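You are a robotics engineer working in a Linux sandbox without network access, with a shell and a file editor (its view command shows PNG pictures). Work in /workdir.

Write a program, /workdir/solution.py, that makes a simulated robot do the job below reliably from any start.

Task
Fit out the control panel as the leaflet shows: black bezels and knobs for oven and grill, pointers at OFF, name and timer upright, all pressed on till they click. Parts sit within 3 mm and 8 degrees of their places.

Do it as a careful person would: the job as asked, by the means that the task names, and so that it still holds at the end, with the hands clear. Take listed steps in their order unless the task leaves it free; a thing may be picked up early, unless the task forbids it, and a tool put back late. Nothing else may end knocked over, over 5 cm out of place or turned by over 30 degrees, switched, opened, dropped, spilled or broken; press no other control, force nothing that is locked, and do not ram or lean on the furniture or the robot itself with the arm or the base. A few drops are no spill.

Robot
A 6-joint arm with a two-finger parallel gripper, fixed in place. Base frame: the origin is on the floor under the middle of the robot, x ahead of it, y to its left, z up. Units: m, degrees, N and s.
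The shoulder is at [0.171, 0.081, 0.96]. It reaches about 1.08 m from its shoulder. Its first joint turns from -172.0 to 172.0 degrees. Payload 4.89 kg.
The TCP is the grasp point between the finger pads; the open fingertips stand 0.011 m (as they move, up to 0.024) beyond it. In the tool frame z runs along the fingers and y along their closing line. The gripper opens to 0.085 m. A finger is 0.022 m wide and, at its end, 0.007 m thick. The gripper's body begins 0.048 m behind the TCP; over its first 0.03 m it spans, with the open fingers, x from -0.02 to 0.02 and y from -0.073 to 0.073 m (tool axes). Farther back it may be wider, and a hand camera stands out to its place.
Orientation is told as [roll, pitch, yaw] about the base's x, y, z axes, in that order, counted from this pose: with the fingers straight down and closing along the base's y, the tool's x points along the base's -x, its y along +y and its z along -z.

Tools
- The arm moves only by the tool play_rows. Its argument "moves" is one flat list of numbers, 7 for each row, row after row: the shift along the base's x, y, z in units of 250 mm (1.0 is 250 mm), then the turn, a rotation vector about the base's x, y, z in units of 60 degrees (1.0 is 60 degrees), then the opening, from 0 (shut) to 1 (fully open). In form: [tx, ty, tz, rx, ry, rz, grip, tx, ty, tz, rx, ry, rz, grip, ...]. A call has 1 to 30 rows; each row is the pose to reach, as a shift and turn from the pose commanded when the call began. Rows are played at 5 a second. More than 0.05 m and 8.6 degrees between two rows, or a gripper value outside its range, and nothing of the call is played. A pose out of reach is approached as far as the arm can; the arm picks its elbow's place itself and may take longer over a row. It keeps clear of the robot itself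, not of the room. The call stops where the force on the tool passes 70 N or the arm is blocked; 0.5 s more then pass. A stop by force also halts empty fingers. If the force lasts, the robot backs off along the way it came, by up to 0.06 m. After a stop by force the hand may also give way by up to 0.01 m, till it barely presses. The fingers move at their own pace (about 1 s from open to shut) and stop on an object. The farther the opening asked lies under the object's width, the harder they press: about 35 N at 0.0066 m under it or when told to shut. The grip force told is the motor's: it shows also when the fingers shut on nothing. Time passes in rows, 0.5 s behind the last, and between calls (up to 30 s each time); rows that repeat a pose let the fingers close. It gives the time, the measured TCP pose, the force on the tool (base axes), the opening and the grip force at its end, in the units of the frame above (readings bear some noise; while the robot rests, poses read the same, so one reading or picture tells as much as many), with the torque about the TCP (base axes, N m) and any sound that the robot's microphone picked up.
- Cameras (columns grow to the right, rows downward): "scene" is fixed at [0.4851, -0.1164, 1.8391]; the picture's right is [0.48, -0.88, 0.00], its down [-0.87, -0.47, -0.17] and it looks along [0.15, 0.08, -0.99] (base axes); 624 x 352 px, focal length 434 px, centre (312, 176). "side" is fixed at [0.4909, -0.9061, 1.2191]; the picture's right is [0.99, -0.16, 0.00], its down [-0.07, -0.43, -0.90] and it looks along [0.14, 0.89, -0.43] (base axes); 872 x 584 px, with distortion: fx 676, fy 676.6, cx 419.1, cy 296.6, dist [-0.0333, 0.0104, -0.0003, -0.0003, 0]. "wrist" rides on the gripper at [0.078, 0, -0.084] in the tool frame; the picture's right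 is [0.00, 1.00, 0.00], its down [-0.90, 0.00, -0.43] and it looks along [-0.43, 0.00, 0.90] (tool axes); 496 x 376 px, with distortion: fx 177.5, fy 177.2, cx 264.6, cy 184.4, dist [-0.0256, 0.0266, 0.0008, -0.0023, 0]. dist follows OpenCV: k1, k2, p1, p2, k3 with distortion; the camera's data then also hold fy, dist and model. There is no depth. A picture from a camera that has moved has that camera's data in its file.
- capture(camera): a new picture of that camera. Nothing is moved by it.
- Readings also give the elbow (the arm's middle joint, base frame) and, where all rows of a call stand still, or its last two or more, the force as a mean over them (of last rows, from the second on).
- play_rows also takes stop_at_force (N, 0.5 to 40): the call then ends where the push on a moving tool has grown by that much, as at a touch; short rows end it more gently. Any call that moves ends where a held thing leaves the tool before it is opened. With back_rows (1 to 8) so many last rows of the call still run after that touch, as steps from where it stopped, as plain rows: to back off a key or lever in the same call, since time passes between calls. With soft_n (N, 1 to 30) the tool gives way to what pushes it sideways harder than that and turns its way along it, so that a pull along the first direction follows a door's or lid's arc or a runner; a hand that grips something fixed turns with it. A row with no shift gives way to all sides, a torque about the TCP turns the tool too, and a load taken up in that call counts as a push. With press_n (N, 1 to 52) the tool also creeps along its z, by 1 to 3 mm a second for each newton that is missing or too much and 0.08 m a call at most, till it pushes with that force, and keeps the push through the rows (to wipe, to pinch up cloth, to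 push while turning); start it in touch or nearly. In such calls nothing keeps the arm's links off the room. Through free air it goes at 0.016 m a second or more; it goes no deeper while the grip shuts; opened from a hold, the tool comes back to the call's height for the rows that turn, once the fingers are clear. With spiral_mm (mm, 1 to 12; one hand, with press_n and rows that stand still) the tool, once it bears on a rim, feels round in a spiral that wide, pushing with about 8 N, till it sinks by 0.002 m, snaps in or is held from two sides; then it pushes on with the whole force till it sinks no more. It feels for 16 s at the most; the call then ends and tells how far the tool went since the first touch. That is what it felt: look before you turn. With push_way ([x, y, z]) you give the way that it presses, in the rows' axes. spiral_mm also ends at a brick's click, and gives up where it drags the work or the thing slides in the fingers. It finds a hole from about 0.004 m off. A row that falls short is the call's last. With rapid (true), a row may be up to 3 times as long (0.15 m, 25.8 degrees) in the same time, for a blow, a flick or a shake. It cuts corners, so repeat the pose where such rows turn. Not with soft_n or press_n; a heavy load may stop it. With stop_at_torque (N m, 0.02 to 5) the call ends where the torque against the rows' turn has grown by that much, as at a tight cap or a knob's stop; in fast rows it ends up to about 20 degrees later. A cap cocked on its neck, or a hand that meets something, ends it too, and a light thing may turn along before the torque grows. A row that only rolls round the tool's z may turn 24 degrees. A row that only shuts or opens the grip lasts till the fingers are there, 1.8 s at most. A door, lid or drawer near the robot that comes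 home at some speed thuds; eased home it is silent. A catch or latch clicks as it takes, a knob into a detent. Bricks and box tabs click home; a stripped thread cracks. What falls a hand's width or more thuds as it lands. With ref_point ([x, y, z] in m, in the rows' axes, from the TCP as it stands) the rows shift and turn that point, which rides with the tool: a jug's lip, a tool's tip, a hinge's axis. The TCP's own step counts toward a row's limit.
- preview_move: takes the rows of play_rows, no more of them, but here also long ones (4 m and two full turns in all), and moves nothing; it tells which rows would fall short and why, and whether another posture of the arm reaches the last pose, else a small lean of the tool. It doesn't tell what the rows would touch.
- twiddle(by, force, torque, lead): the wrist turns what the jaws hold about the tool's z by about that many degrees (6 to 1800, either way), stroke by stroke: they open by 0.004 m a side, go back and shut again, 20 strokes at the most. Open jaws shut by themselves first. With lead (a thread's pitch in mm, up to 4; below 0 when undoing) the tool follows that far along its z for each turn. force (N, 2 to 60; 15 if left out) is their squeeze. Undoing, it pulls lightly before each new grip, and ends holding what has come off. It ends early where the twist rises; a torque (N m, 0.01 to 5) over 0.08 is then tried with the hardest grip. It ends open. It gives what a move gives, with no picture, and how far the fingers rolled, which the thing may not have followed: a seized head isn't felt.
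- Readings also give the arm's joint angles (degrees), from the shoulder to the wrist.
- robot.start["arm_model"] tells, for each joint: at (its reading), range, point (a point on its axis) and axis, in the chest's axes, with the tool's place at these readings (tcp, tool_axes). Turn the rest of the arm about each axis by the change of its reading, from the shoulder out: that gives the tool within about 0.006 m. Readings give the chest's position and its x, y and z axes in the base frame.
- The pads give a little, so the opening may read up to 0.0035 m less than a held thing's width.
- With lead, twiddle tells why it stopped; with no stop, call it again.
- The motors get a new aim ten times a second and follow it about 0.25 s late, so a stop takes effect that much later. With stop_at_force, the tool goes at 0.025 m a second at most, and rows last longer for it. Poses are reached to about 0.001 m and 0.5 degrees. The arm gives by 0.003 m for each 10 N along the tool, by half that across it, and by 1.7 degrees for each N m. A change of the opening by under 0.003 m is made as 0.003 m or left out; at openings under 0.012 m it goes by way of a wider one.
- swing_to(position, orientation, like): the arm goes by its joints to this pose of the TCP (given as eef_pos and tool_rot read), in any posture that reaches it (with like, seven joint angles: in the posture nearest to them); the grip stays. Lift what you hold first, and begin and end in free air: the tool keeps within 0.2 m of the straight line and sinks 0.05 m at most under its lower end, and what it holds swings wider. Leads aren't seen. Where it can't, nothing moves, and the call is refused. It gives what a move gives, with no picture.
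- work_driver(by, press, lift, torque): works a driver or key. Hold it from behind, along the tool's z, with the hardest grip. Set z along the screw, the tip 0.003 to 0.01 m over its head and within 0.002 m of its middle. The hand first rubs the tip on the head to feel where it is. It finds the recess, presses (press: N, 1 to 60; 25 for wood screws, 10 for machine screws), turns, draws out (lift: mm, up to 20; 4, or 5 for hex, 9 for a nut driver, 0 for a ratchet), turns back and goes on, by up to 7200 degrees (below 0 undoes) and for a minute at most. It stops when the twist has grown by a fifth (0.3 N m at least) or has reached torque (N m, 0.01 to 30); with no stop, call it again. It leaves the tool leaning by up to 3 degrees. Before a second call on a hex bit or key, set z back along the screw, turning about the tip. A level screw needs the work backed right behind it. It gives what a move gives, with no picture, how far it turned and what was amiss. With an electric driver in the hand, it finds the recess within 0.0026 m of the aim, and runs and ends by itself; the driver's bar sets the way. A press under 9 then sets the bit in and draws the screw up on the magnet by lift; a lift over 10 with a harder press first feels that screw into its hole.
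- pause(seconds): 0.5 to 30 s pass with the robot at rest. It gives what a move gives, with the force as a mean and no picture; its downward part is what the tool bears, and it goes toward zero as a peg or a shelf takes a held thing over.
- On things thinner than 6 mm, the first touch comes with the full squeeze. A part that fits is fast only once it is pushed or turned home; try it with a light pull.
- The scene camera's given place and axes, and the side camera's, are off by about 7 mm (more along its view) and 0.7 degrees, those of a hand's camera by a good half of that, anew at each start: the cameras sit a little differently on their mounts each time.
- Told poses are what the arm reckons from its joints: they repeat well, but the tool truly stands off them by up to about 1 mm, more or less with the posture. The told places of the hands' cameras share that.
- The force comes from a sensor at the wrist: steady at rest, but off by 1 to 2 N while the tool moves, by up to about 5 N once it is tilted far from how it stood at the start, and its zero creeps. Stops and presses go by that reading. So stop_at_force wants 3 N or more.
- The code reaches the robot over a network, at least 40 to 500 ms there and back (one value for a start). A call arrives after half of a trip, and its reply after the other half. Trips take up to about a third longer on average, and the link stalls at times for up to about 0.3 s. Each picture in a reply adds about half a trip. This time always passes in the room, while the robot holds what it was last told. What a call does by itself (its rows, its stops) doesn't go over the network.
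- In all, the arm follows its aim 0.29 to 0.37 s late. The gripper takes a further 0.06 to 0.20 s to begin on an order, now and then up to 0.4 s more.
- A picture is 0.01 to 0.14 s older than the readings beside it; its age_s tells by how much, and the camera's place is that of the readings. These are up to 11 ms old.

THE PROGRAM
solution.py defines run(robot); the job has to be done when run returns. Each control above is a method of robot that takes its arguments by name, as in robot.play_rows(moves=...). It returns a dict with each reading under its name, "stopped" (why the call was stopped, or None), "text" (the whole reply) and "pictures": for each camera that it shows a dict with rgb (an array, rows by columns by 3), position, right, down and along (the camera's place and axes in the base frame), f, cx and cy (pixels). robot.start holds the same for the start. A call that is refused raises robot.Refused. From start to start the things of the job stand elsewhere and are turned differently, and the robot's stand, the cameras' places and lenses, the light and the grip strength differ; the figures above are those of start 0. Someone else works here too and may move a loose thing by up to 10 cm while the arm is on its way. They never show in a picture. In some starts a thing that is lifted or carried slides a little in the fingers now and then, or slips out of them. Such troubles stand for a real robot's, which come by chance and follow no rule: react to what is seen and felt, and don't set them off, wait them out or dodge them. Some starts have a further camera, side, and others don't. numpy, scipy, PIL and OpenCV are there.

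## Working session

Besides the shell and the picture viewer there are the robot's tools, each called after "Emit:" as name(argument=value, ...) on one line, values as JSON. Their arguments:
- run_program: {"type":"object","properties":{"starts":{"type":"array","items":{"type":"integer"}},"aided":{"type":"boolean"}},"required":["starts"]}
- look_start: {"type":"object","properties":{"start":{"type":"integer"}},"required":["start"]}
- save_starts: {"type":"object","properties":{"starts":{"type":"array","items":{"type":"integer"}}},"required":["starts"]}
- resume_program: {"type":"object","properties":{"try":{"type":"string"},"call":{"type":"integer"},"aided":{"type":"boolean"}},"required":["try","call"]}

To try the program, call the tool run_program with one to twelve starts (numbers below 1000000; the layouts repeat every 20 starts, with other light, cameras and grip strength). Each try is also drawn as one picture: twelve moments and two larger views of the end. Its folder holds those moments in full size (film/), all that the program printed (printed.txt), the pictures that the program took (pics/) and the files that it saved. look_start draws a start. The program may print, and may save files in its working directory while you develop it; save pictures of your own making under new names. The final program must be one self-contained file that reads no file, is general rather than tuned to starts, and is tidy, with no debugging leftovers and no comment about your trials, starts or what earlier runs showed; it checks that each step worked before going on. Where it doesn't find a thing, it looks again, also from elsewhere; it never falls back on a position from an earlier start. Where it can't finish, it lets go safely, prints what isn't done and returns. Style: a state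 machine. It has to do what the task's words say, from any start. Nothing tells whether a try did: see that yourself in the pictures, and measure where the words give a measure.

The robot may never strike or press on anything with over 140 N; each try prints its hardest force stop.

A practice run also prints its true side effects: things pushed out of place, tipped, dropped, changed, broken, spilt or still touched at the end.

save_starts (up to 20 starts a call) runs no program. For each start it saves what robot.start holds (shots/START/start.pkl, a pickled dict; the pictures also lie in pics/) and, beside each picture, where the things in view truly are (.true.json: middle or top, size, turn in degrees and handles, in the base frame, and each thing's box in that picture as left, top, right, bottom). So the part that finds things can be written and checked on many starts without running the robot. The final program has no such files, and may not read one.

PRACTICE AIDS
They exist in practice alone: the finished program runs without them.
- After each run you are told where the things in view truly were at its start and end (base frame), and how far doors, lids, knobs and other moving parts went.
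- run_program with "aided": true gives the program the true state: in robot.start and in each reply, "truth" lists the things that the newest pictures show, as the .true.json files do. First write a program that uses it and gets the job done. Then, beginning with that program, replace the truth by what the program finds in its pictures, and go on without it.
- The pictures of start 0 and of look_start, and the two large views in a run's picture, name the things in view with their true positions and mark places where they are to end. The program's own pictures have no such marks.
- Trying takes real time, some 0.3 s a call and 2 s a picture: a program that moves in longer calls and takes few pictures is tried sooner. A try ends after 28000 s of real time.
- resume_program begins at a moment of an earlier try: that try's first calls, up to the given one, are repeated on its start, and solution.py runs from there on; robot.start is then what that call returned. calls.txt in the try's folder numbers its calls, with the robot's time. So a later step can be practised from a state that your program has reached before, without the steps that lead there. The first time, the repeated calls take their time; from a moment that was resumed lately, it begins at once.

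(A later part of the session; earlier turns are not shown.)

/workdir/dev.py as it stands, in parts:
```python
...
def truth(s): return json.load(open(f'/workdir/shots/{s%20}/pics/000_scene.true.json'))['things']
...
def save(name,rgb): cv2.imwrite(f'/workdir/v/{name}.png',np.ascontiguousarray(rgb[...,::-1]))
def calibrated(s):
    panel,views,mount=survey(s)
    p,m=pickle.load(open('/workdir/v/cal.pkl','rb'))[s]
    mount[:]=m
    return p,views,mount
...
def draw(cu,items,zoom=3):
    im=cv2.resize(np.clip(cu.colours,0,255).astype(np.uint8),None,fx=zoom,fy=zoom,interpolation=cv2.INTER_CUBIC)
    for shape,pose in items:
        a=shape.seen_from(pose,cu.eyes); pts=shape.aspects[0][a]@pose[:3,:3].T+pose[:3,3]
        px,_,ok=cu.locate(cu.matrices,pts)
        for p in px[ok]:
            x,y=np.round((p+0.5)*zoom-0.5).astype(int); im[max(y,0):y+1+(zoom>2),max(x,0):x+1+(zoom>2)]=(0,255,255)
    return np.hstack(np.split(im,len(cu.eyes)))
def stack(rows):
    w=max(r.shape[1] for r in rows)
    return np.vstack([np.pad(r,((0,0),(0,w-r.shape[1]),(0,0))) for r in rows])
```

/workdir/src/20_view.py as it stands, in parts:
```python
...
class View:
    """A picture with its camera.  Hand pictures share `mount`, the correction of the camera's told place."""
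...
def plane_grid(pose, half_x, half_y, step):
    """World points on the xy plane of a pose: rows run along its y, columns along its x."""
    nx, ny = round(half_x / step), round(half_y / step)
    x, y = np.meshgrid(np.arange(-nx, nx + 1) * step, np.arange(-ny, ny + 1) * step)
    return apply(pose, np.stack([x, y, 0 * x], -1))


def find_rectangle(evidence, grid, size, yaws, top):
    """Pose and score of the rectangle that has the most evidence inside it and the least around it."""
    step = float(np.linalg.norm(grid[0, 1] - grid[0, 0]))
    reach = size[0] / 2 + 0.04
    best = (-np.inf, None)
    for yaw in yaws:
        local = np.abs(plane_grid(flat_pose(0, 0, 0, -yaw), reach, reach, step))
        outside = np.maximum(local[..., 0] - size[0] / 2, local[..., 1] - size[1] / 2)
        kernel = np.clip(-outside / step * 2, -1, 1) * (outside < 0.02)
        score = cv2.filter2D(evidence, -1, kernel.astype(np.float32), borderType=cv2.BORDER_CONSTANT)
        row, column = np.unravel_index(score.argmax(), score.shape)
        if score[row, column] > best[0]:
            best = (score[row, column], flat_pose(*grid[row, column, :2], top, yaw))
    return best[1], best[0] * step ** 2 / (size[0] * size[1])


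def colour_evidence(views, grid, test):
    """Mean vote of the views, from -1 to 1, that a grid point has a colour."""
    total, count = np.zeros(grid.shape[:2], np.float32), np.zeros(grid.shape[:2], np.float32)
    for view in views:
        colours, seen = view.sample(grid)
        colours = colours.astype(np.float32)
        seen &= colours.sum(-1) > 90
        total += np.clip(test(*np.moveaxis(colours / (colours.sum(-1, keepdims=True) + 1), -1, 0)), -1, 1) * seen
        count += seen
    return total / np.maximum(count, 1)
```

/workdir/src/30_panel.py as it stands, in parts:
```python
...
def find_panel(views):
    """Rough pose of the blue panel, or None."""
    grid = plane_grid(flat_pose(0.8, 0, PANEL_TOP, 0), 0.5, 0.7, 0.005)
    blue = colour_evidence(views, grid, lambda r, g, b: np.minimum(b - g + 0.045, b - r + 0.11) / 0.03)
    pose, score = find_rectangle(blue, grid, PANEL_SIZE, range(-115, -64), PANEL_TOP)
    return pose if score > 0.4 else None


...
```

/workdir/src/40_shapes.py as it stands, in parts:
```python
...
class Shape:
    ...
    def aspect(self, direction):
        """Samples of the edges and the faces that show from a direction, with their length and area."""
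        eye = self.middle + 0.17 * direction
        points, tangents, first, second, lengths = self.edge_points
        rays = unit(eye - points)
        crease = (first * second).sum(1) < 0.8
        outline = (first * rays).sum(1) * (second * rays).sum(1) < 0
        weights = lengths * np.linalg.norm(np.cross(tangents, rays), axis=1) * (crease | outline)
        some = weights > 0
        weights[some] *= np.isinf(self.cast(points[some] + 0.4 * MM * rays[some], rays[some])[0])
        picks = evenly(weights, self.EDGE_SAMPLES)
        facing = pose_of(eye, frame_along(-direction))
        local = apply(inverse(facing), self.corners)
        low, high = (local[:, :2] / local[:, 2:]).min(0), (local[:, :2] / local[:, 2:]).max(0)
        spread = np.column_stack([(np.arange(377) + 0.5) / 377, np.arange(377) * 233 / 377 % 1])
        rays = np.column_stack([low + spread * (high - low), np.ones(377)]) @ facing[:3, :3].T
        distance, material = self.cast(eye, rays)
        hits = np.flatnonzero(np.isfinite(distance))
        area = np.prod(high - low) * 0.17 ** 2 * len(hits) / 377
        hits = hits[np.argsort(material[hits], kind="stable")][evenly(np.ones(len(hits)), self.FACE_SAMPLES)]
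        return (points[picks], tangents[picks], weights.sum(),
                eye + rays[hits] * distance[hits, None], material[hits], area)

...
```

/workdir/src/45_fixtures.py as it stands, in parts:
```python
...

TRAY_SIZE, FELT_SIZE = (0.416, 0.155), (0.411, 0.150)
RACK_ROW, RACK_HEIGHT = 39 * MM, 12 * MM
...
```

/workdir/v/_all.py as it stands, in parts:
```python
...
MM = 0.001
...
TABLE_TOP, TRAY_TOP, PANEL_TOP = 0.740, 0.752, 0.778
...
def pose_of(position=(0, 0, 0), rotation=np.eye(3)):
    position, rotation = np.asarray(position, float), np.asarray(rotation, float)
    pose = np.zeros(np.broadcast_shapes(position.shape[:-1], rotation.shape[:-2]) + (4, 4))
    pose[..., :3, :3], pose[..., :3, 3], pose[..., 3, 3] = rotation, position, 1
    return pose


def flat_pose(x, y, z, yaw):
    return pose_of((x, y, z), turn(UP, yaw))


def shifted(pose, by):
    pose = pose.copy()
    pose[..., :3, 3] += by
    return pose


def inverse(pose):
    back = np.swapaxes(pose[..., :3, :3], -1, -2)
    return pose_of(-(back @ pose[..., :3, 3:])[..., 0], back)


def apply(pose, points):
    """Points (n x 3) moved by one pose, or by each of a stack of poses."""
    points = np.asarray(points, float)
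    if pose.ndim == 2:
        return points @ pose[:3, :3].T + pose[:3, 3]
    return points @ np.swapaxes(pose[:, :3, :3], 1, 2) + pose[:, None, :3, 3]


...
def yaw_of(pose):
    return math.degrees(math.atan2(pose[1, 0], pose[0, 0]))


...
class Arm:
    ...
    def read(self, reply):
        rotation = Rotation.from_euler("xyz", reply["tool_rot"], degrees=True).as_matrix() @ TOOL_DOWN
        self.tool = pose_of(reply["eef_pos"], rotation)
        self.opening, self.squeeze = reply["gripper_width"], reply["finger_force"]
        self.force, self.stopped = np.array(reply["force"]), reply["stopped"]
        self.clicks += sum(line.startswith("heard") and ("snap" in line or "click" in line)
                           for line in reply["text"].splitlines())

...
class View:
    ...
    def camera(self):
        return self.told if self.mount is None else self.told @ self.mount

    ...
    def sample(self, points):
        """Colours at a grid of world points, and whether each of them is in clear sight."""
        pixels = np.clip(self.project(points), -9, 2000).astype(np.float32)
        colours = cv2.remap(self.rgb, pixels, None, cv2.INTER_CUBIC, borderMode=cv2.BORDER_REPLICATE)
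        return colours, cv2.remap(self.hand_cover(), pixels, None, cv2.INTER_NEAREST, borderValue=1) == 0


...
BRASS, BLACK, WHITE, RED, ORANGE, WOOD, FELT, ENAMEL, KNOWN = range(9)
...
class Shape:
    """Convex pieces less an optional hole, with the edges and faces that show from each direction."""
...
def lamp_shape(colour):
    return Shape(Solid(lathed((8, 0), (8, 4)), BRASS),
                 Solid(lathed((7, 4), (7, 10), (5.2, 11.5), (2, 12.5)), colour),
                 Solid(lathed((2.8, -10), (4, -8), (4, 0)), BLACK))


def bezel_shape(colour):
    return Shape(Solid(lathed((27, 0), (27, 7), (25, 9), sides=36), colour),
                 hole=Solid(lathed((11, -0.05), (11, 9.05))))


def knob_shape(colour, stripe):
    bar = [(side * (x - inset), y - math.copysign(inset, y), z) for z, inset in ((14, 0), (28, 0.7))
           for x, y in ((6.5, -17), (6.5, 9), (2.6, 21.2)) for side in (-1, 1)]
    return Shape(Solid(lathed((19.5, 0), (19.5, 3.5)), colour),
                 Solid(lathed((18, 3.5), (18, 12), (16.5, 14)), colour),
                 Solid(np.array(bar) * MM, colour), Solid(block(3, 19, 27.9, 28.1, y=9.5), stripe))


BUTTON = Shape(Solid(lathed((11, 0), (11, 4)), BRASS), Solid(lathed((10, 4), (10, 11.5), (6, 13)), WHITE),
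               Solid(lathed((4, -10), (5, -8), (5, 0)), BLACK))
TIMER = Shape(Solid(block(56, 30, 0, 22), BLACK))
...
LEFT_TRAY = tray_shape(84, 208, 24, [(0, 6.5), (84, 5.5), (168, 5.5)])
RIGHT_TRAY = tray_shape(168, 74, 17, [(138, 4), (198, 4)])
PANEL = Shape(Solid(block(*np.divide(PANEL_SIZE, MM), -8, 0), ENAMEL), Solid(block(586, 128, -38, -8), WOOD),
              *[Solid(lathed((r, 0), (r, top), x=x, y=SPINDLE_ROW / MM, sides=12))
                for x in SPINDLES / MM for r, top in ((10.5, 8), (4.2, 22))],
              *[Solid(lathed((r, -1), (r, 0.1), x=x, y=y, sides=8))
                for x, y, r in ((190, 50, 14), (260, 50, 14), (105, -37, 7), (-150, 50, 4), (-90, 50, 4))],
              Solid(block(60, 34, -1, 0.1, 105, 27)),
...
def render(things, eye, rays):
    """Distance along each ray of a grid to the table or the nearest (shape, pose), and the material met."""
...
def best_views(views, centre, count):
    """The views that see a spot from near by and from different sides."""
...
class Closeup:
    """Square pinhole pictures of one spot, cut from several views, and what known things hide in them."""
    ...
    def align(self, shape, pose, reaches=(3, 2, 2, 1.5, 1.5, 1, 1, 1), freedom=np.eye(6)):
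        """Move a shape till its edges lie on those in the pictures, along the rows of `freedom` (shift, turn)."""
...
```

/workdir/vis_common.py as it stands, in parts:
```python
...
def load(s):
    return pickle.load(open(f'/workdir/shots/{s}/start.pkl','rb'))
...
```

```bash
cd /workdir; python3 - <<'E'
from dev import *
tr0=pickle.load(open('v/trays0.pkl','rb'))
FLAT=np.eye(6)[[0,1,5]]
res={}
for s in range(20):
    p,views,m=calibrated(s); t=time.time(); res[s]=[]; line=''
    for shape,pose in zip((LEFT_TRAY,RIGHT_TRAY),tr0[s]):
        vs=best_views(views,pose[:3,3],8)
        cu=Closeup(vs,pose[:3,3],0.22,[],1.2*MM)
        sh=Shape(*shape.solids[1:3]) if not hasattr(shape,'o') else shape.o; shape.o=sh
        q=cu.align(sh,pose,(4,3,3,2,2,1.5,1,1),FLAT)
        q6=cu.align(sh,q,(1.5,1,1,1))
        res[s].append(q)
        line+=f" {np.round(q[:2,3]*1000,1)} {yaw_of(q):.2f} dz {(q6[2,3]-TRAY_TOP)*1000:.1f} |"
    print(s,line,round(time.time()-t,1))
pickle.dump(res,open('v/trays.pkl','wb'))
save('a',draw(cu,[(sh,q)],1)[:,:1500])
E
```

```text
Traceback (most recent call last):
  File "<stdin>", line 11, in <module>
  File "/workdir/v/_all.py", line 664, in align
    offsets, weights, rates = self.find_edges(shape, pose, reach)
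                              ~~~~~~~~~~~~~~~^^^^^^^^^^^^^^^^^^^^
  File "/workdir/v/_all.py", line 640, in find_edges
    points, tangents, lengths = (column[aspect] for column in shape.aspects[:3])
                                                              ^^^^^^^^^^^^^
  File "/workdir/v/_all.py", line 509, in aspects
    return [np.array(column, np.float32) for column in zip(*map(self.aspect, self.DIRECTIONS))]
                                                       ~~~^^^^^^^^^^^^^^^^^^^^^^^^^^^^^^^^^^^^
  File "/workdir/v/_all.py", line 503, in aspect
    hits = hits[np.argsort(material[hits], kind="stable")][evenly(np.ones(len(hits)), self.FACE_SAMPLES)]
           ~~~~~~~~~~~~~~~~~~~~~~~~~~~~~~~~~~~~~~~~~~~~~~~^^^^^^^^^^^^^^^^^^^^^^^^^^^^^^^^^^^^^^^^^^^^^^^
IndexError: index 0 is out of bounds for axis 0 with size 0
```

View /workdir/v/a.png

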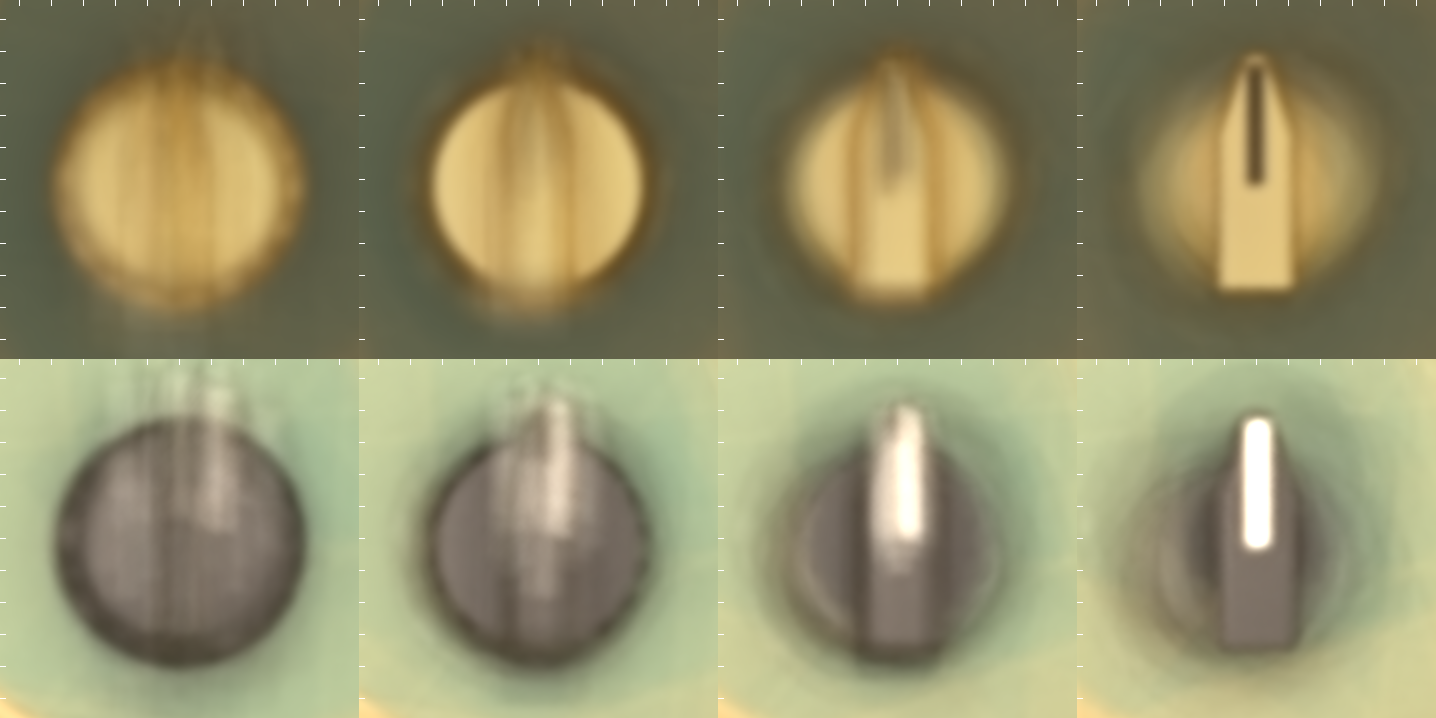

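```bash
cd /workdir; python3 - <<'E'
s=open('/workdir/src/40_shapes.py').read()
s=s.replace("        eye = self.middle + 0.17 * direction\n","        standoff = 0.12 + 2 * self.radius\n        eye = self.middle + standoff * direction\n").replace("* 0.17 ** 2 *","* standoff ** 2 *")
open('/workdir/src/40_shapes.py','w').write(s)
E
python3 - <<'E'
from dev import *
tr0=pickle.load(open('v/trays0.pkl','rb'))
FLAT=np.eye(6)[[0,1,5]]
res={}
for s in range(20):
    p,views,m=calibrated(s); t=time.time(); res[s]=[]; line=''
    for shape,pose in zip((LEFT_TRAY,RIGHT_TRAY),tr0[s]):
        vs=best_views(views,pose[:3,3],8)
        cu=Closeup(vs,pose[:3,3],0.22,[],1.2*MM)
        sh=Shape(*shape.solids[1:3]) if not hasattr(shape,'o') else shape.o; shape.o=sh
        q=cu.align(sh,pose,(4,3,3,2,2,1.5,1,1),FLAT)
        q6=cu.align(sh,q,(1.5,1,1,1))
        res[s].append(q)
        line+=f" {np.round(q[:2,3]*1000,1)} {yaw_of(q):.2f} dz {(q6[2,3]-TRAY_TOP)*1000:.1f} |"
    print(s,line,round(time.time()-t,1))
pickle.dump(res,open('v/trays.pkl','wb'))
save('a',draw(cu,[(sh,q)],1)[:,:1500])
E
```

```text
0  [584.9 155.8] -89.99 dz -0.0 | [ 584.6 -293.8] -89.97 dz 0.2 | 0.7
1  [634.9 156.5] -89.91 dz -0.3 | [ 635.7 -295.3] -89.90 dz -0.4 | 0.3
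2  [685.3 254.6] -90.03 dz -0.4 | [ 685.  -195.2] -90.12 dz -0.4 | 0.3
3  [639.9 160.1] -92.39 dz -0.7 | [ 635.3 -296.4] -89.95 dz -0.6 | 0.2
4  [634.2 154.3] -90.02 dz -0.3 | [ 634.1 -293.6] -90.01 dz -0.1 | 0.2
5  [727.6  49.7] -88.67 dz 0.0 | [ 734.5 -394. ] -90.00 dz 0.1 | 0.2
6  [634.1  56.3] -90.02 dz 0.2 | [ 634.2 -393.1] -89.93 dz 0.2 | 0.2
7  [634.3 204.8] -89.97 dz -0.5 | [ 634.4 -249.2] -89.91 dz -0.4 | 0.2
8  [785.9 205.5] -89.98 dz -0.5 | [ 785.4 -249.8] -92.12 dz 0.2 | 0.2
9  [634.3 112.4] -89.07 dz -0.5 | [ 635.4 -346.4] -90.09 dz -0.4 | 0.2
10  [634.7 155.6] -89.97 dz 0.0 | [ 632.2 -295.2] -88.96 dz -0.1 | 0.2
11  [634.4 104.5] -89.86 dz 0.0 | [ 634.5 -342.6] -89.93 dz -0.1 | 0.3
12  [733.1 162.1] -85.46 dz -0.2 | [ 734.3 -293.8] -89.96 dz -0.1 | 0.3
13  [684.7 107.3] -89.83 dz -0.5 | [ 685.8 -341.1] -89.90 dz -0.5 | 0.3
14  [634.1 103.7] -90.00 dz -0.3 | [ 646.5 -354.2] -92.23 dz 0.0 | 0.3
15  [584.6  52.8] -90.01 dz -0.3 | [ 584.5 -393.1] -90.00 dz -0.2 | 0.3
16  [785.3 155.9] -89.96 dz -0.1 | [ 785.4 -295.6] -90.02 dz 0.3 | 0.2
17  [585. 106.] -90.00 dz -0.1 | [ 586.2 -340. ] -89.90 dz -0.2 | 0.3
18  [684.7 156. ] -89.89 dz -0.6 | [ 685.2 -294.1] -89.88 dz -0.6 | 0.3
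19  [586.  105.6] -89.92 dz -0.6 | [ 595.2 -336.7] -86.89 dz -0.7 | 0.3
```

```bash
cd /workdir; python3 - <<'E'
s=open('/workdir/src/20_view.py').read()
a=s.index("def find_rectangle"); b=s.index("def colour_evidence")
s=s[:a]+'''def find_rectangle(evidence, grid, size, yaws, band):
    """Pose and score of the rectangle that has the most evidence just inside its border and the least outside."""
    step = float(np.linalg.norm(grid[0, 1] - grid[0, 0]))
    reach = size[0] / 2 + 2 * band
    best = (-np.inf, None)
    for yaw in yaws:
        local = np.abs(plane_grid(flat_pose(0, 0, 0, -yaw), reach, reach, step))
        outside = np.maximum(local[..., 0] - size[0] / 2, local[..., 1] - size[1] / 2)
        kernel = np.clip(-outside / step * 2, -1, 1) * np.clip((band - np.abs(outside)) / step, 0, 1)
        score = cv2.filter2D(evidence, -1, np.float32(kernel / np.abs(kernel).sum()))
        spot = np.unravel_index(score.argmax(), score.shape)
        if score[spot] > best[0]:
            best = (score[spot], flat_pose(*grid[spot], yaw))
    return best[1], best[0]


'''+s[b:]
open('/workdir/src/20_view.py','w').write(s)
s=open('/workdir/src/30_panel.py').read()
s=s.replace("range(-115, -64), PANEL_TOP)","range(-115, -64), 0.04)")
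open('/workdir/src/30_panel.py','w').write(s)
E
cat >> src/45_fixtures.py <<'E'


def find_trays(views, panel):
    """The two trays as (shape, pose), or as many of them as show."""
    def felt(r, g, b):
        return np.minimum(g - r + 0.03, g - b - 0.01) / 0.03

    trays = []
    for shape, side in ((LEFT_TRAY, -1), (RIGHT_TRAY, 1)):
        grid = plane_grid(flat_pose(*apply(panel, (side * 0.25, -0.22, 0))[:2], TRAY_TOP, 0), 0.24, 0.36, 4 * MM)
        yaws = yaw_of(panel) + np.arange(-30, 31, 1.5)
        pose, score = find_rectangle(colour_evidence(views, grid, felt), grid, FELT_SIZE, yaws, 0.025)
        if score > 0.35:
            grid = plane_grid(pose_of(pose[:3, 3]), 0.2, 0.24, MM)
            yaws = yaw_of(pose) + np.arange(-1.5, 1.6, 0.25)
            trays.append((shape, find_rectangle(colour_evidence(views, grid, felt), grid, FELT_SIZE, yaws, 4 * MM)[0]))
    return trays
E
python3 - <<'E'
from dev import *
res={}
for s in range(20):
    p,views,m=calibrated(s); t=time.time()
    st=pickle.load(open(f'shots/{s}/start.pkl','rb'))
    pp=find_panel([View(st['pictures']['scene']),views[0]])
    tr=find_trays(views[1:],p); res[s]=[a[1] for a in tr]
    print(s,np.round((pp-p)[:2,3]*1000),[f" {np.round(q[:2,3]*1000,1)} {yaw_of(q):.2f}" for _,q in tr],round(time.time()-t,1))
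pickle.dump(res,open('v/trays.pkl','wb'))
E
```

```text
0 [17.  8.] [' [585.  156.4] -90.13', ' [ 584.9 -293.4] -89.88'] 1.9
1 [  6. -16.] [' [635.2 156.2] -90.05', ' [ 636.2 -294.5] -90.05'] 2.0
2 [-2.  7.] [' [685.4 254.2] -89.93', ' [ 685.3 -196.4] -89.93'] 1.9
3 [ -3. -11.] [' [639.9 159.7] -92.64', ' [ 635.4 -294.2] -89.89'] 2.0
4 [ 7. -5.] [' [633.3 155.6] -89.95', ' [ 634.7 -297.3] -89.95'] 1.9
5 [-4. -2.] [' [727.8  50.4] -88.84', ' [ 734.6 -395.2] -90.09'] 1.9
6 [ 5. -9.] [' [633.9  55.6] -89.98', ' [ 633.9 -394.2] -89.98'] 1.9
7 [-5. -9.] [' [634.8 205.4] -90.43', ' [ 635.1 -246.4] -89.93'] 1.8
8 [-4.  3.] [' [786.1 205.6] -90.04', ' [ 785.6 -248.4] -92.04'] 1.8
9 [-4. -6.] [' [633.9 113. ] -89.11', ' [ 635.6 -346. ] -90.11'] 1.9
10 [  2. -14.] [' [634.2 156.3] -90.10', ' [ 632.1 -296.7] -88.85'] 1.9
11 [-5.  1.] [' [634.5 105.8] -89.88', ' [ 634.4 -344.1] -90.13'] 2.1
12 [-0.  0.] [' [733.6 161.8] -85.53', ' [ 734.6 -292.1] -90.03'] 1.9
13 [ 9. -4.] [' [684.5 107.4] -90.01', ' [ 686.  -342.3] -90.01'] 2.0
14 [-2. -1.] [' [634.4 105.2] -90.09', ' [ 646.4 -353.8] -92.34'] 1.9
15 [-1.  7.] [' [585.  55.] -90.06', ' [ 584.3 -394.9] -90.06'] 1.9
16 [-10.  16.] [' [785.8 156.4] -90.10', ' [ 785.7 -294.6] -90.10'] 1.9
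17 [-2. -1.] [' [583.9 107.2] -90.00', ' [ 588.1 -339.5] -90.00'] 1.9
18 [-0.  9.] [' [684.4 155.7] -89.90', ' [ 685.6 -295.2] -89.90'] 1.8
19 [-4.  2.] [' [585.7 106.8] -89.97', ' [ 596.2 -334.1] -86.97'] 1.9
```

```bash
cd /workdir; python3 - <<'E'
from dev import *
tr=pickle.load(open('v/trays.pkl','rb'))
def felt(r, g, b): return np.minimum(g - r + 0.03, g - b - 0.01) / 0.03
def cross(prof,xs):
    i=np.flatnonzero((prof[:-1]>0)!=(prof[1:]>0)); return np.round([ (xs[k]+(xs[k+1]-xs[k])*prof[k]/(prof[k]-prof[k+1]))*1000 for k in i],1)
for s in (0,4,6,7,12,13,16,18):
    p,views,m=calibrated(s); line=f'{s} '
    for q in tr[s]:
        g=plane_grid(q,0.22,0.09,0.0005); e=colour_evidence(views[1:],g,felt)
        xs=np.arange(-440,441)*.0005; ys=np.arange(-180,181)*.0005
        cx=cross(np.percentile(e[40:-40],75,axis=0),xs); cy=cross(np.percentile(e[:,40:-40],75,axis=1),ys)
        g=plane_grid(q@pose_of((0,0.039,0.012)),0.22,0.03,0.0005); e=colour_evidence(views[1:],g,felt)
        rx=cross(np.percentile(e[48:-48],50,axis=0),xs)
        line+=f' x {cx[[0,-1]]} y {cy[[0,-1]]} rack {rx[rx>-30][-5:]} |'
    print(line)
E
```

```text
0  x [-203.3  205. ] y [-74.5  74.2] rack [-20.  192.4 206. ] | x [-203.1  205.2] y [-74.6  73.8] rack [ 47.2  54.3  83.6  91.6 121. ] |
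4  x [-202.  205.] y [-72.7  74.4] rack [-19.7 191.8 207. ] | x [-205.3  201.7] y [-74.1  72.9] rack [ 42.7  52.5  78.4  89.1 117.4] |
6  x [-204.7  204.5] y [-74.5  75.3] rack [-19.9 191.  202.8] | x [-205.   204.3] y [-74.2  74.9] rack [  8.7  12.3  13.1 118.1] |
7  x [-202.6  204.7] y [-74.2  74.1] rack [-20.9 192.3 202.5 204.  207.1] | x [-204.5  202.7] y [-74.2  73. ] rack [ 44.1  53.7  80.4  90.1 119.3] |
12  x [-204.9  203.1] y [-74.5  74. ] rack [-22.5 188.5 205. ] | x [-202.2  205.8] y [-74.5  73.8] rack [ 47.4  55.5  83.6  92.  122. ] |
13  x [-204.2  204.8] y [-73.9  74.9] rack [-20.9 190.4 206.5] | x [-204.   205.2] y [-74.5  74.4] rack [ 46.8  52.2  82.7  87.6 122. ] |
16  x [-204.1  205.5] y [-75.5  74.7] rack [-19.7 191.5 206. ] | x [-205.3  205. ] y [-75.3  74.7] rack [ 83.9  87.7 119.5 120.  120.6] |
18  x [-203.8  204.6] y [-73.2  74.5] rack [-20.5 191.2 207.2] | x [-204.6  203.5] y [-74.   73.7] rack [ 45.5  53.2  82.3  89.9 119.9] |
```

```bash
cd /workdir; python3 - <<'E'
s=open('/workdir/src/20_view.py').read()
s=s.replace("        kernel = np.clip(-outside / step * 2, -1, 1) * np.clip((band - np.abs(outside)) / step, 0, 1)\n","        kernel = -np.sin(math.pi * np.clip(outside / band, -1, 1))\n")
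s=s.replace("reach = size[0] / 2 + 2 * band","reach = size[0] / 2 + band + 0.02")
open('/workdir/src/20_view.py','w').write(s)
s=open('/workdir/src/45_fixtures.py').read()
s=s.replace("(0.416, 0.155), (0.411, 0.150)","(0.416, 0.156), (0.410, 0.150)").replace("yaws, 4 * MM)","yaws, 7 * MM)")
open('/workdir/src/45_fixtures.py','w').write(s)
E
python3 - <<'E'
from dev import *
res={}
for s in range(20):
    p,views,m=calibrated(s); t=time.time()
    st=pickle.load(open(f'shots/{s}/start.pkl','rb'))
    pp=find_panel([View(st['pictures']['scene']),views[0]])
    tr=find_trays(views[1:],p); res[s]=[a[1] for a in tr]
    print(s,np.round((pp-p)[:2,3]*1000),round(yaw_of(pp)-yaw_of(p),1),[f" {np.round(q[:2,3]*1000,1)} {yaw_of(q):.2f}" for _,q in tr],round(time.time()-t,1))
pickle.dump(res,open('v/trays.pkl','wb'))
E
```

```text
0 [12.  8.] -1.4 [' [585.  155.4] -89.88', ' [ 584.9 -294.4] -90.13'] 2.2
1 [  6. -11.] 0.1 [' [635.2 156.2] -89.80', ' [ 636.2 -293.5] -90.05'] 2.1
2 [-2.  7.] 0.2 [' [685.4 254.2] -89.93', ' [ 685.3 -196.4] -89.93'] 2.1
3 [ -3. -11.] 0.1 [' [639.9 159.7] -92.39', ' [ 635.4 -295.2] -89.89'] 2.2
4 [ 7. -5.] -0.3 [' [634.3 153.6] -89.95', ' [ 633.7 -295.3] -89.95'] 2.1
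5 [-4. -2.] 0.1 [' [727.8  50.4] -88.84', ' [ 734.6 -395.2] -90.09'] 2.3
6 [ 5. -4.] 0.5 [' [633.9  55.6] -89.98', ' [ 633.9 -394.2] -89.98'] 2.0
7 [-5. -9.] -0.3 [' [634.8 204.4] -90.18', ' [ 635.1 -245.4] -89.93'] 2.0
8 [-4.  3.] 0.3 [' [786.1 205.6] -90.04', ' [ 785.6 -248.4] -92.04'] 2.1
9 [-4. -6.] 0.6 [' [633.9 112. ] -89.11', ' [ 635.6 -346. ] -90.11'] 2.2
10 [  2. -14.] 0.1 [' [634.2 155.3] -90.10', ' [ 632.1 -296.7] -88.85'] 2.2
11 [-5.  1.] -0.4 [' [634.5 104.8] -89.88', ' [ 634.4 -345.1] -89.88'] 2.2
12 [-0.  0.] 0.0 [' [733.6 162.8] -85.53', ' [ 734.6 -293.1] -90.03'] 2.2
13 [ 4. -4.] -1.0 [' [684.5 107.4] -90.01', ' [ 686.  -342.3] -90.01'] 2.2
14 [-2. -1.] 0.3 [' [634.4 104.2] -90.09', ' [ 646.4 -353.8] -92.34'] 2.1
15 [-1.  2.] 0.6 [' [585.  54.] -90.06', ' [ 584.3 -394.9] -90.06'] 2.2
16 [-10.  16.] 0.4 [' [784.8 155.4] -90.10', ' [ 785.7 -294.6] -90.10'] 2.3
17 [-2. -1.] 0.2 [' [584.9 106.2] -90.00', ' [ 587.1 -341.5] -90.00'] 2.2
18 [-0.  9.] -0.1 [' [685.4 155.7] -89.90', ' [ 685.6 -295.2] -90.15'] 2.2
19 [-4.  2.] -0.3 [' [585.7 106.8] -89.97', ' [ 595.2 -334.1] -86.97'] 2.1
```

```bash
cd /workdir; cat >> dev.py <<'E'
def fixtures(s,p):
    tr=pickle.load(open('/workdir/v/trays.pkl','rb'))[s]
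    return [(PANEL,p),(LEFT_TRAY,tr[0]),(RIGHT_TRAY,tr[1])]
E
cat > t5.py <<'E'
from dev import *
SH={'brass bezel':bezel_shape(BRASS),'black bezel':bezel_shape(BLACK),'brass pointer knob':knob_shape(BRASS,BLACK),'black pointer knob':knob_shape(BLACK,WHITE),'timer module':TIMER}
err={k:[] for k in SH}; rows=[]
for s in range(0,20,1):
    p,views,m=calibrated(s); fx=fixtures(s,p); t0=time.time(); e_s=[]
    for t in truth(s)[1:]:
        if t['tilt']>0.5: continue
        sh=SH[t['name']]
        pose=flat_pose(*t['centre'][:2],TRAY_TOP,t['yaw']); pose=shifted(pose,-(pose[:3,:3]@sh.middle)*[1,1,0])
        c=apply(pose,sh.middle)
        cu=Closeup(best_views(views,c,6),c,0.05,fx)
        q=cu.align(sh,pose)
        d=(apply(q,sh.middle)-c)*1000; r=Rotation.from_matrix(q[:3,:3]@pose[:3,:3].T).as_rotvec(degrees=True)
        e_s.append((t['name'],np.r_[d,r]))
        if s==7 and len(rows)<12 and t['name'] not in [a for a,b in rows]: rows.append((t['name'],draw(cu,[(sh,q)],2)))
    mean=np.median([e for n,e in e_s],0)
    print(s,np.round(mean,2),round(time.time()-t0,1))
    for n,e in e_s: err[n].append(e-np.r_[mean[:2],0,0,0,0])
for k,e in err.items(): print(k,np.round(np.mean(e,0),2),np.round(np.std(e,0),2),np.round(np.abs(e).max(0),1))
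save('a',stack([b for a,b in rows]))
E
python3 t5.py
```

```text
0 [-0.44  0.36 -0.31  0.05  0.27 -0.29] 2.6
1 [ 0.18  1.67 -0.17  0.02 -0.31  0.02] 1.0
2 [ 0.16 -1.03 -0.36 -0.16 -0.35  0.15] 0.7
3 [ 0.43 -0.24 -0.27 -0.03  0.13 -0.79] 0.8
4 [-0.97 -0.72  0.   -0.15 -0.5  -0.21] 0.8
5 [-0.52 -0.42 -0.19 -0.38  0.   -0.8 ] 0.8
6 [-0.83  0.76  0.03  0.19 -0.04  0.1 ] 0.8
7 [-0.7  -0.5  -0.67 -0.52 -0.4   0.06] 0.8
8 [ 0.86  0.46 -0.27  0.16  0.09 -0.04] 0.8
9 [ 0.52 -1.09 -0.36  0.23  0.04 -0.24] 0.9
10 [-0.09  0.07 -0.19  0.   -0.26  0.13] 0.8
11 [-0.56 -0.81 -0.22  0.54 -0.28 -0.48] 0.8
12 [-1.16  0.85 -0.05 -0.19  0.11 -0.81] 0.8
13 [ 0.05  2.07 -0.47  0.02  0.4   0.09] 0.8
14 [-1.22 -0.87 -0.16 -0.12 -0.09 -0.64] 0.8
15 [-0.4   0.07 -0.25 -0.54 -0.15 -0.28] 0.8
16 [ 0.47  0.83 -0.16  0.38  0.35  0.16] 0.7
17 [-0.02  0.51 -0.4  -0.92 -0.38  0.08] 0.8
18 [-0.35  0.37 -0.61  0.18 -0.01 -0.21] 0.7
19 [ 0.99  1.37 -0.68  0.01  0.04 -0.15] 0.8
brass bezel [-0.02  0.02 -0.13 -0.22  0.28 -1.42] [0.28 0.19 0.35 0.73 0.81 3.6 ] [1.  0.6 1.  2.2 3.1 9.5]
black bezel [ 0.03  0.07 -0.08  0.36  0.37 -0.58] [0.24 0.17 0.3  0.65 0.73 3.07] [0.6 0.5 0.8 2.  3.3 8.8]
brass pointer knob [ 0.04 -0.08 -0.54 -0.07 -0.4   0.12] [0.42 0.37 0.37 0.95 0.68 0.99] [1.2 0.9 1.5 3.2 1.7 5.6]
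black pointer knob [-0.04 -0.21 -0.43 -0.   -0.32 -0.35] [0.41 0.39 0.4  0.54 0.81 1.35] [1.1 1.  1.5 1.8 3.7 5.9]
timer module [ 0.35 -0.1  -0.17 -0.52 -0.95 -0.09] [0.71 0.39 0.92 1.24 2.65 0.41] [1.8 0.7 1.8 2.9 4.  1.3]
```

View /workdir/v/a.png

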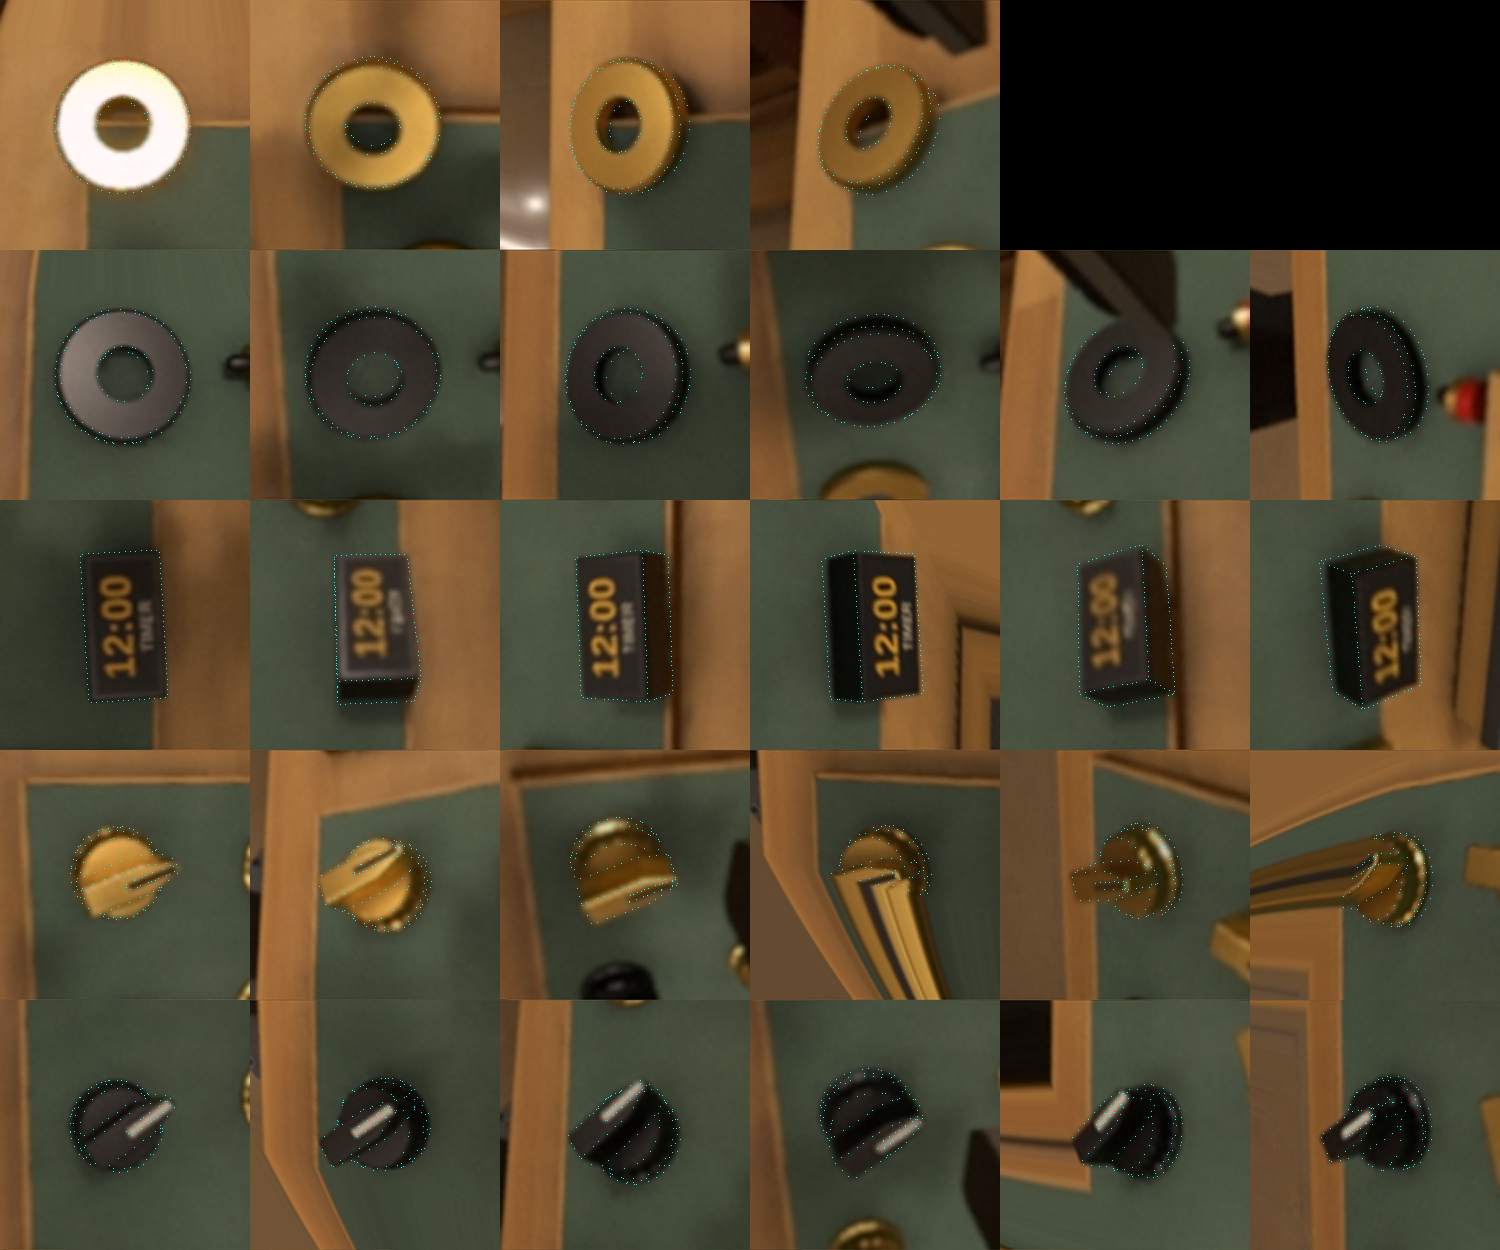

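```bash
cd /workdir; cat > t6.py <<'E'
from dev import *
SH={'brass bezel':bezel_shape(BRASS),'black bezel':bezel_shape(BLACK),'brass pointer knob':knob_shape(BRASS,BLACK),'black pointer knob':knob_shape(BLACK,WHITE),'timer module':TIMER}
RL,OL=lamp_shape(RED),lamp_shape(ORANGE)
red=[2,9,12,13,14,15,16]; org=[0,1,3,4,5,6,7,8,10,13,14,15,19]; but=[2,5,12,18,19]
data={}
for s in range(20):
    p,views,m=calibrated(s); fx=fixtures(s,p); items=[]
    for t in truth(s)[1:]:
        sh=SH[t['name']]
        pose=flat_pose(*t['centre'][:2],t['centre'][2]-sh.middle[2],t['yaw']); pose=shifted(pose,-(pose[:3,:3]@sh.middle)*[1,1,0])
        if t['tilt']>0.5 and 'bezel' not in t['name']: continue
        items.append((sh,pose,t['tilt']))
    for l,sh,x in ((red,RL,84),(org,OL,168),(but,BUTTON,0)):
        if s in l: items.append((sh,fx[1][1]@pose_of((x*MM,.039,.012)),0))
    D=[]
    for sh,pose,tilt in items:
        c=apply(pose,sh.middle)
        vs=best_views(views,c,6)
        cu=Closeup(vs,c,0.045,fx)
        q=cu.align(sh,pose,(6,5,4,3,3,2,2,1.5,1,1))
        c2=Closeup(vs,c,0.045,fx+[(sh,q)])
        lab=c2.ground.copy(); lab[c2.depth==0]=KNOWN
        pure=(cv2.erode(lab,np.ones((3,3)))==cv2.dilate(lab,np.ones((3,3))))&(lab!=KNOWN)
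        vid=np.repeat([views.index(v) for v in vs],cu.size)[:,None]+0*lab
        for mat in range(8):
            i=np.flatnonzero(pure&(lab==mat))
            if len(i):
                i=np.random.choice(i,min(len(i),400),replace=False)
                D.append(np.column_stack([c2.colours.reshape(-1,3)[i],np.full(len(i),mat),vid.ravel()[i],np.full(len(i),tilt)]))
    refs=[]
    for v in views:
        eye=v.camera[:3,3]; ys,xs=np.mgrid[4:376:8,4:496:8]
        rays=np.stack([(xs-v.centre[0])/v.focal[0],(ys-v.centre[1])/v.focal[1],1+0*xs],-1)@v.camera[:3,:3].T
        d,mat=render(fx,eye,rays); pts=eye+rays*d[...,None]; col,seen=v.sample(pts)
        loc=apply(inverse(p),pts); seen&=(loc[...,1]>-0.31)&(loc[...,1]<0.07)&(np.abs(loc[...,0])<0.55)
        refs.append([np.median(col[seen&(mat==k)],0) if (seen&(mat==k)).sum()>20 else np.full(3,np.nan) for k in (WOOD,FELT,ENAMEL)])
    data[s]=(np.vstack(D),np.array(refs))
    r=np.array(refs)[1:]
    print(s,*[f"{np.nanmedian(r[:,k],0).round()} sd {np.nanstd(np.log(r[:,k,1])).round(2)} {np.nanstd(np.log(r[:,k,0]/r[:,k,1])).round(3)} {np.nanstd(np.log(r[:,k,2]/r[:,k,1])).round(3)} |" for k in range(3)])
pickle.dump(data,open('v/colours.pkl','wb'))
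E
python3 t6.py
```

```text
0 [172. 124.  69.] sd 0.08 0.019 0.032 | [ 92. 102.  78.] sd 0.08 0.016 0.016 | [81. 89. 92.] sd 0.08 0.029 0.019 |
1 [158. 110.  63.] sd 0.12 0.015 0.026 | [78. 86. 70.] sd 0.1 0.022 0.022 | [67. 74. 79.] sd 0.08 0.033 0.023 |
2 [186. 126.  68.] sd 0.09 0.016 0.028 | [ 95. 100.  75.] sd 0.08 0.015 0.025 | [81. 84. 85.] sd 0.07 0.024 0.015 |
3 [148. 104.  58.] sd 0.12 0.018 0.027 | [74. 84. 65.] sd 0.11 0.015 0.021 | [67. 74. 78.] sd 0.07 0.031 0.016 |
4 [184. 123.  66.] sd 0.15 0.023 0.028 | [94. 97. 74.] sd 0.18 0.025 0.02 | [86. 91. 92.] sd 0.11 0.035 0.023 |
5 [221. 169.  94.] sd 0.13 0.023 0.031 | [118. 134. 102.] sd 0.16 0.023 0.03 | [107. 122. 124.] sd 0.08 0.028 0.024 |
6 [192. 145.  84.] sd 0.09 0.016 0.029 | [102. 119.  95.] sd 0.1 0.015 0.017 | [ 89. 102. 110.] sd 0.07 0.027 0.019 |
7 [142.  96.  52.] sd 0.1 0.016 0.028 | [70. 76. 58.] sd 0.11 0.017 0.024 | [61. 66. 66.] sd 0.06 0.027 0.022 |
8 [213. 156.  88.] sd 0.11 0.022 0.027 | [118. 130. 100.] sd 0.14 0.027 0.026 | [101. 113. 116.] sd 0.08 0.023 0.021 |
9 [179. 126.  70.] sd 0.09 0.019 0.029 | [ 94. 102.  79.] sd 0.07 0.012 0.017 | [84. 91. 94.] sd 0.06 0.032 0.02 |
10 [203. 148.  82.] sd 0.13 0.019 0.035 | [108. 118.  92.] sd 0.13 0.025 0.024 | [ 91. 102. 105.] sd 0.06 0.03 0.024 |
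11 [167. 117.  64.] sd 0.13 0.019 0.027 | [84. 92. 72.] sd 0.13 0.023 0.015 | [75. 83. 86.] sd 0.08 0.028 0.022 |
12 [162. 120.  68.] sd 0.12 0.022 0.025 | [84. 94. 76.] sd 0.12 0.019 0.019 | [70. 80. 86.] sd 0.08 0.03 0.021 |
13 [207. 153.  89.] sd 0.09 0.013 0.029 | [108. 124.  99.] sd 0.11 0.014 0.023 | [ 94. 109. 115.] sd 0.07 0.023 0.017 |
14 [178. 126.  69.] sd 0.1 0.015 0.026 | [ 90. 101.  78.] sd 0.13 0.016 0.019 | [78. 89. 90.] sd 0.07 0.027 0.017 |
15 [177. 139.  82.] sd 0.12 0.011 0.026 | [ 94. 114.  94.] sd 0.12 0.029 0.014 | [ 81. 101. 111.] sd 0.08 0.028 0.02 |
16 [169. 134.  80.] sd 0.08 0.018 0.034 | [ 86. 104.  84.] sd 0.11 0.02 0.039 | [ 78.  94. 104.] sd 0.07 0.03 0.017 |
17 [172. 112.  60.] sd 0.11 0.014 0.035 | [86. 90. 67.] sd 0.11 0.018 0.016 | [76. 79. 79.] sd 0.07 0.031 0.018 |
18 [144. 100.  56.] sd 0.11 0.02 0.035 | [73. 82. 64.] sd 0.1 0.012 0.035 | [66. 73. 76.] sd 0.09 0.028 0.025 |
19 [166. 111.  62.] sd 0.14 0.024 0.023 | [86. 91. 72.] sd 0.12 0.026 0.03 | [75. 81. 84.] sd 0.09 0.035 0.025 |
```

```bash
cd /workdir; cat > t7.py <<'E'
from dev import *
data=pickle.load(open('v/colours.pkl','rb'))
F=[];L=[]
for s,(D,refs) in data.items():
    ref=np.nanmedian(refs[1:,1],0)
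    l=np.log((D[:,:3]+4)/(ref+4))
    F.append(np.column_stack([l[:,0]-l[:,1],l[:,2]-l[:,1],l[:,1]])); L.append(D[:,3])
F=np.vstack(F);L=np.concatenate(L).astype(int)
cols=[(255,220,0),(120,120,255),(255,255,255),(255,0,0),(255,120,0),(200,90,160),(0,255,0),(0,200,255)]
ims=[]
for (i,j,ri,rj) in ((0,1,(-0.4,1.4),(-1.5,0.7)),(2,1,(-2.4,1.3),(-1.5,0.7)),(2,0,(-2.4,1.3),(-0.4,1.4))):
    im=np.zeros((640,640,3))
    for m in range(8):
        h=np.histogram2d(F[L==m,j],F[L==m,i],640,(rj,ri))[0]; h=cv2.GaussianBlur(h,(0,0),3); h/=h.max()
        v=np.clip(np.log(h*200+1e-9)/np.log(200),0,1)
        im=np.maximum(im,v[...,None]*cols[m])
    im=np.ascontiguousarray(im[::-1]).astype(np.uint8)
    for t in np.arange(-2,1.6,0.5):
        cv2.putText(im,str(t),(int((t-ri[0])/(ri[1]-ri[0])*640),635),0,0.45,(255,255,255)); cv2.putText(im,str(t),(0,640-int((t-rj[0])/(rj[1]-rj[0])*640)),0,0.45,(255,255,255))
    ims.append(im)
save('a',np.hstack(ims))
for m in range(8): print(m,(L==m).sum(),np.round(np.percentile(F[L==m],[5,50,95],axis=0).T,2).tolist())
E
python3 t7.py
```

```text
0 79455 [[0.1, 0.37, 0.57], [-1.25, -0.53, 0.16], [-0.69, 0.11, 0.89]]
1 47935 [[0.04, 0.21, 0.46], [-0.66, 0.04, 0.17], [-1.82, -0.74, 0.04]]
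2 5595 [[0.09, 0.17, 0.23], [0.04, 0.13, 0.24], [0.28, 0.71, 0.89]]
3 2800 [[0.78, 1.53, 1.93], [-0.99, -0.16, 0.17], [-1.56, -1.0, 0.06]]
4 5200 [[0.41, 0.65, 0.82], [-2.49, -1.09, -0.26], [-0.53, 0.21, 0.47]]
5 124400 [[0.33, 0.42, 0.51], [-0.48, -0.3, -0.14], [-0.57, 0.18, 0.45]]
6 124800 [[-0.05, -0.01, 0.08], [-0.05, 0.02, 0.05], [-0.44, 0.0, 0.19]]
7 1428 [[0.0, 0.11, 0.21], [0.07, 0.14, 0.27], [-0.97, -0.81, 0.15]]
```

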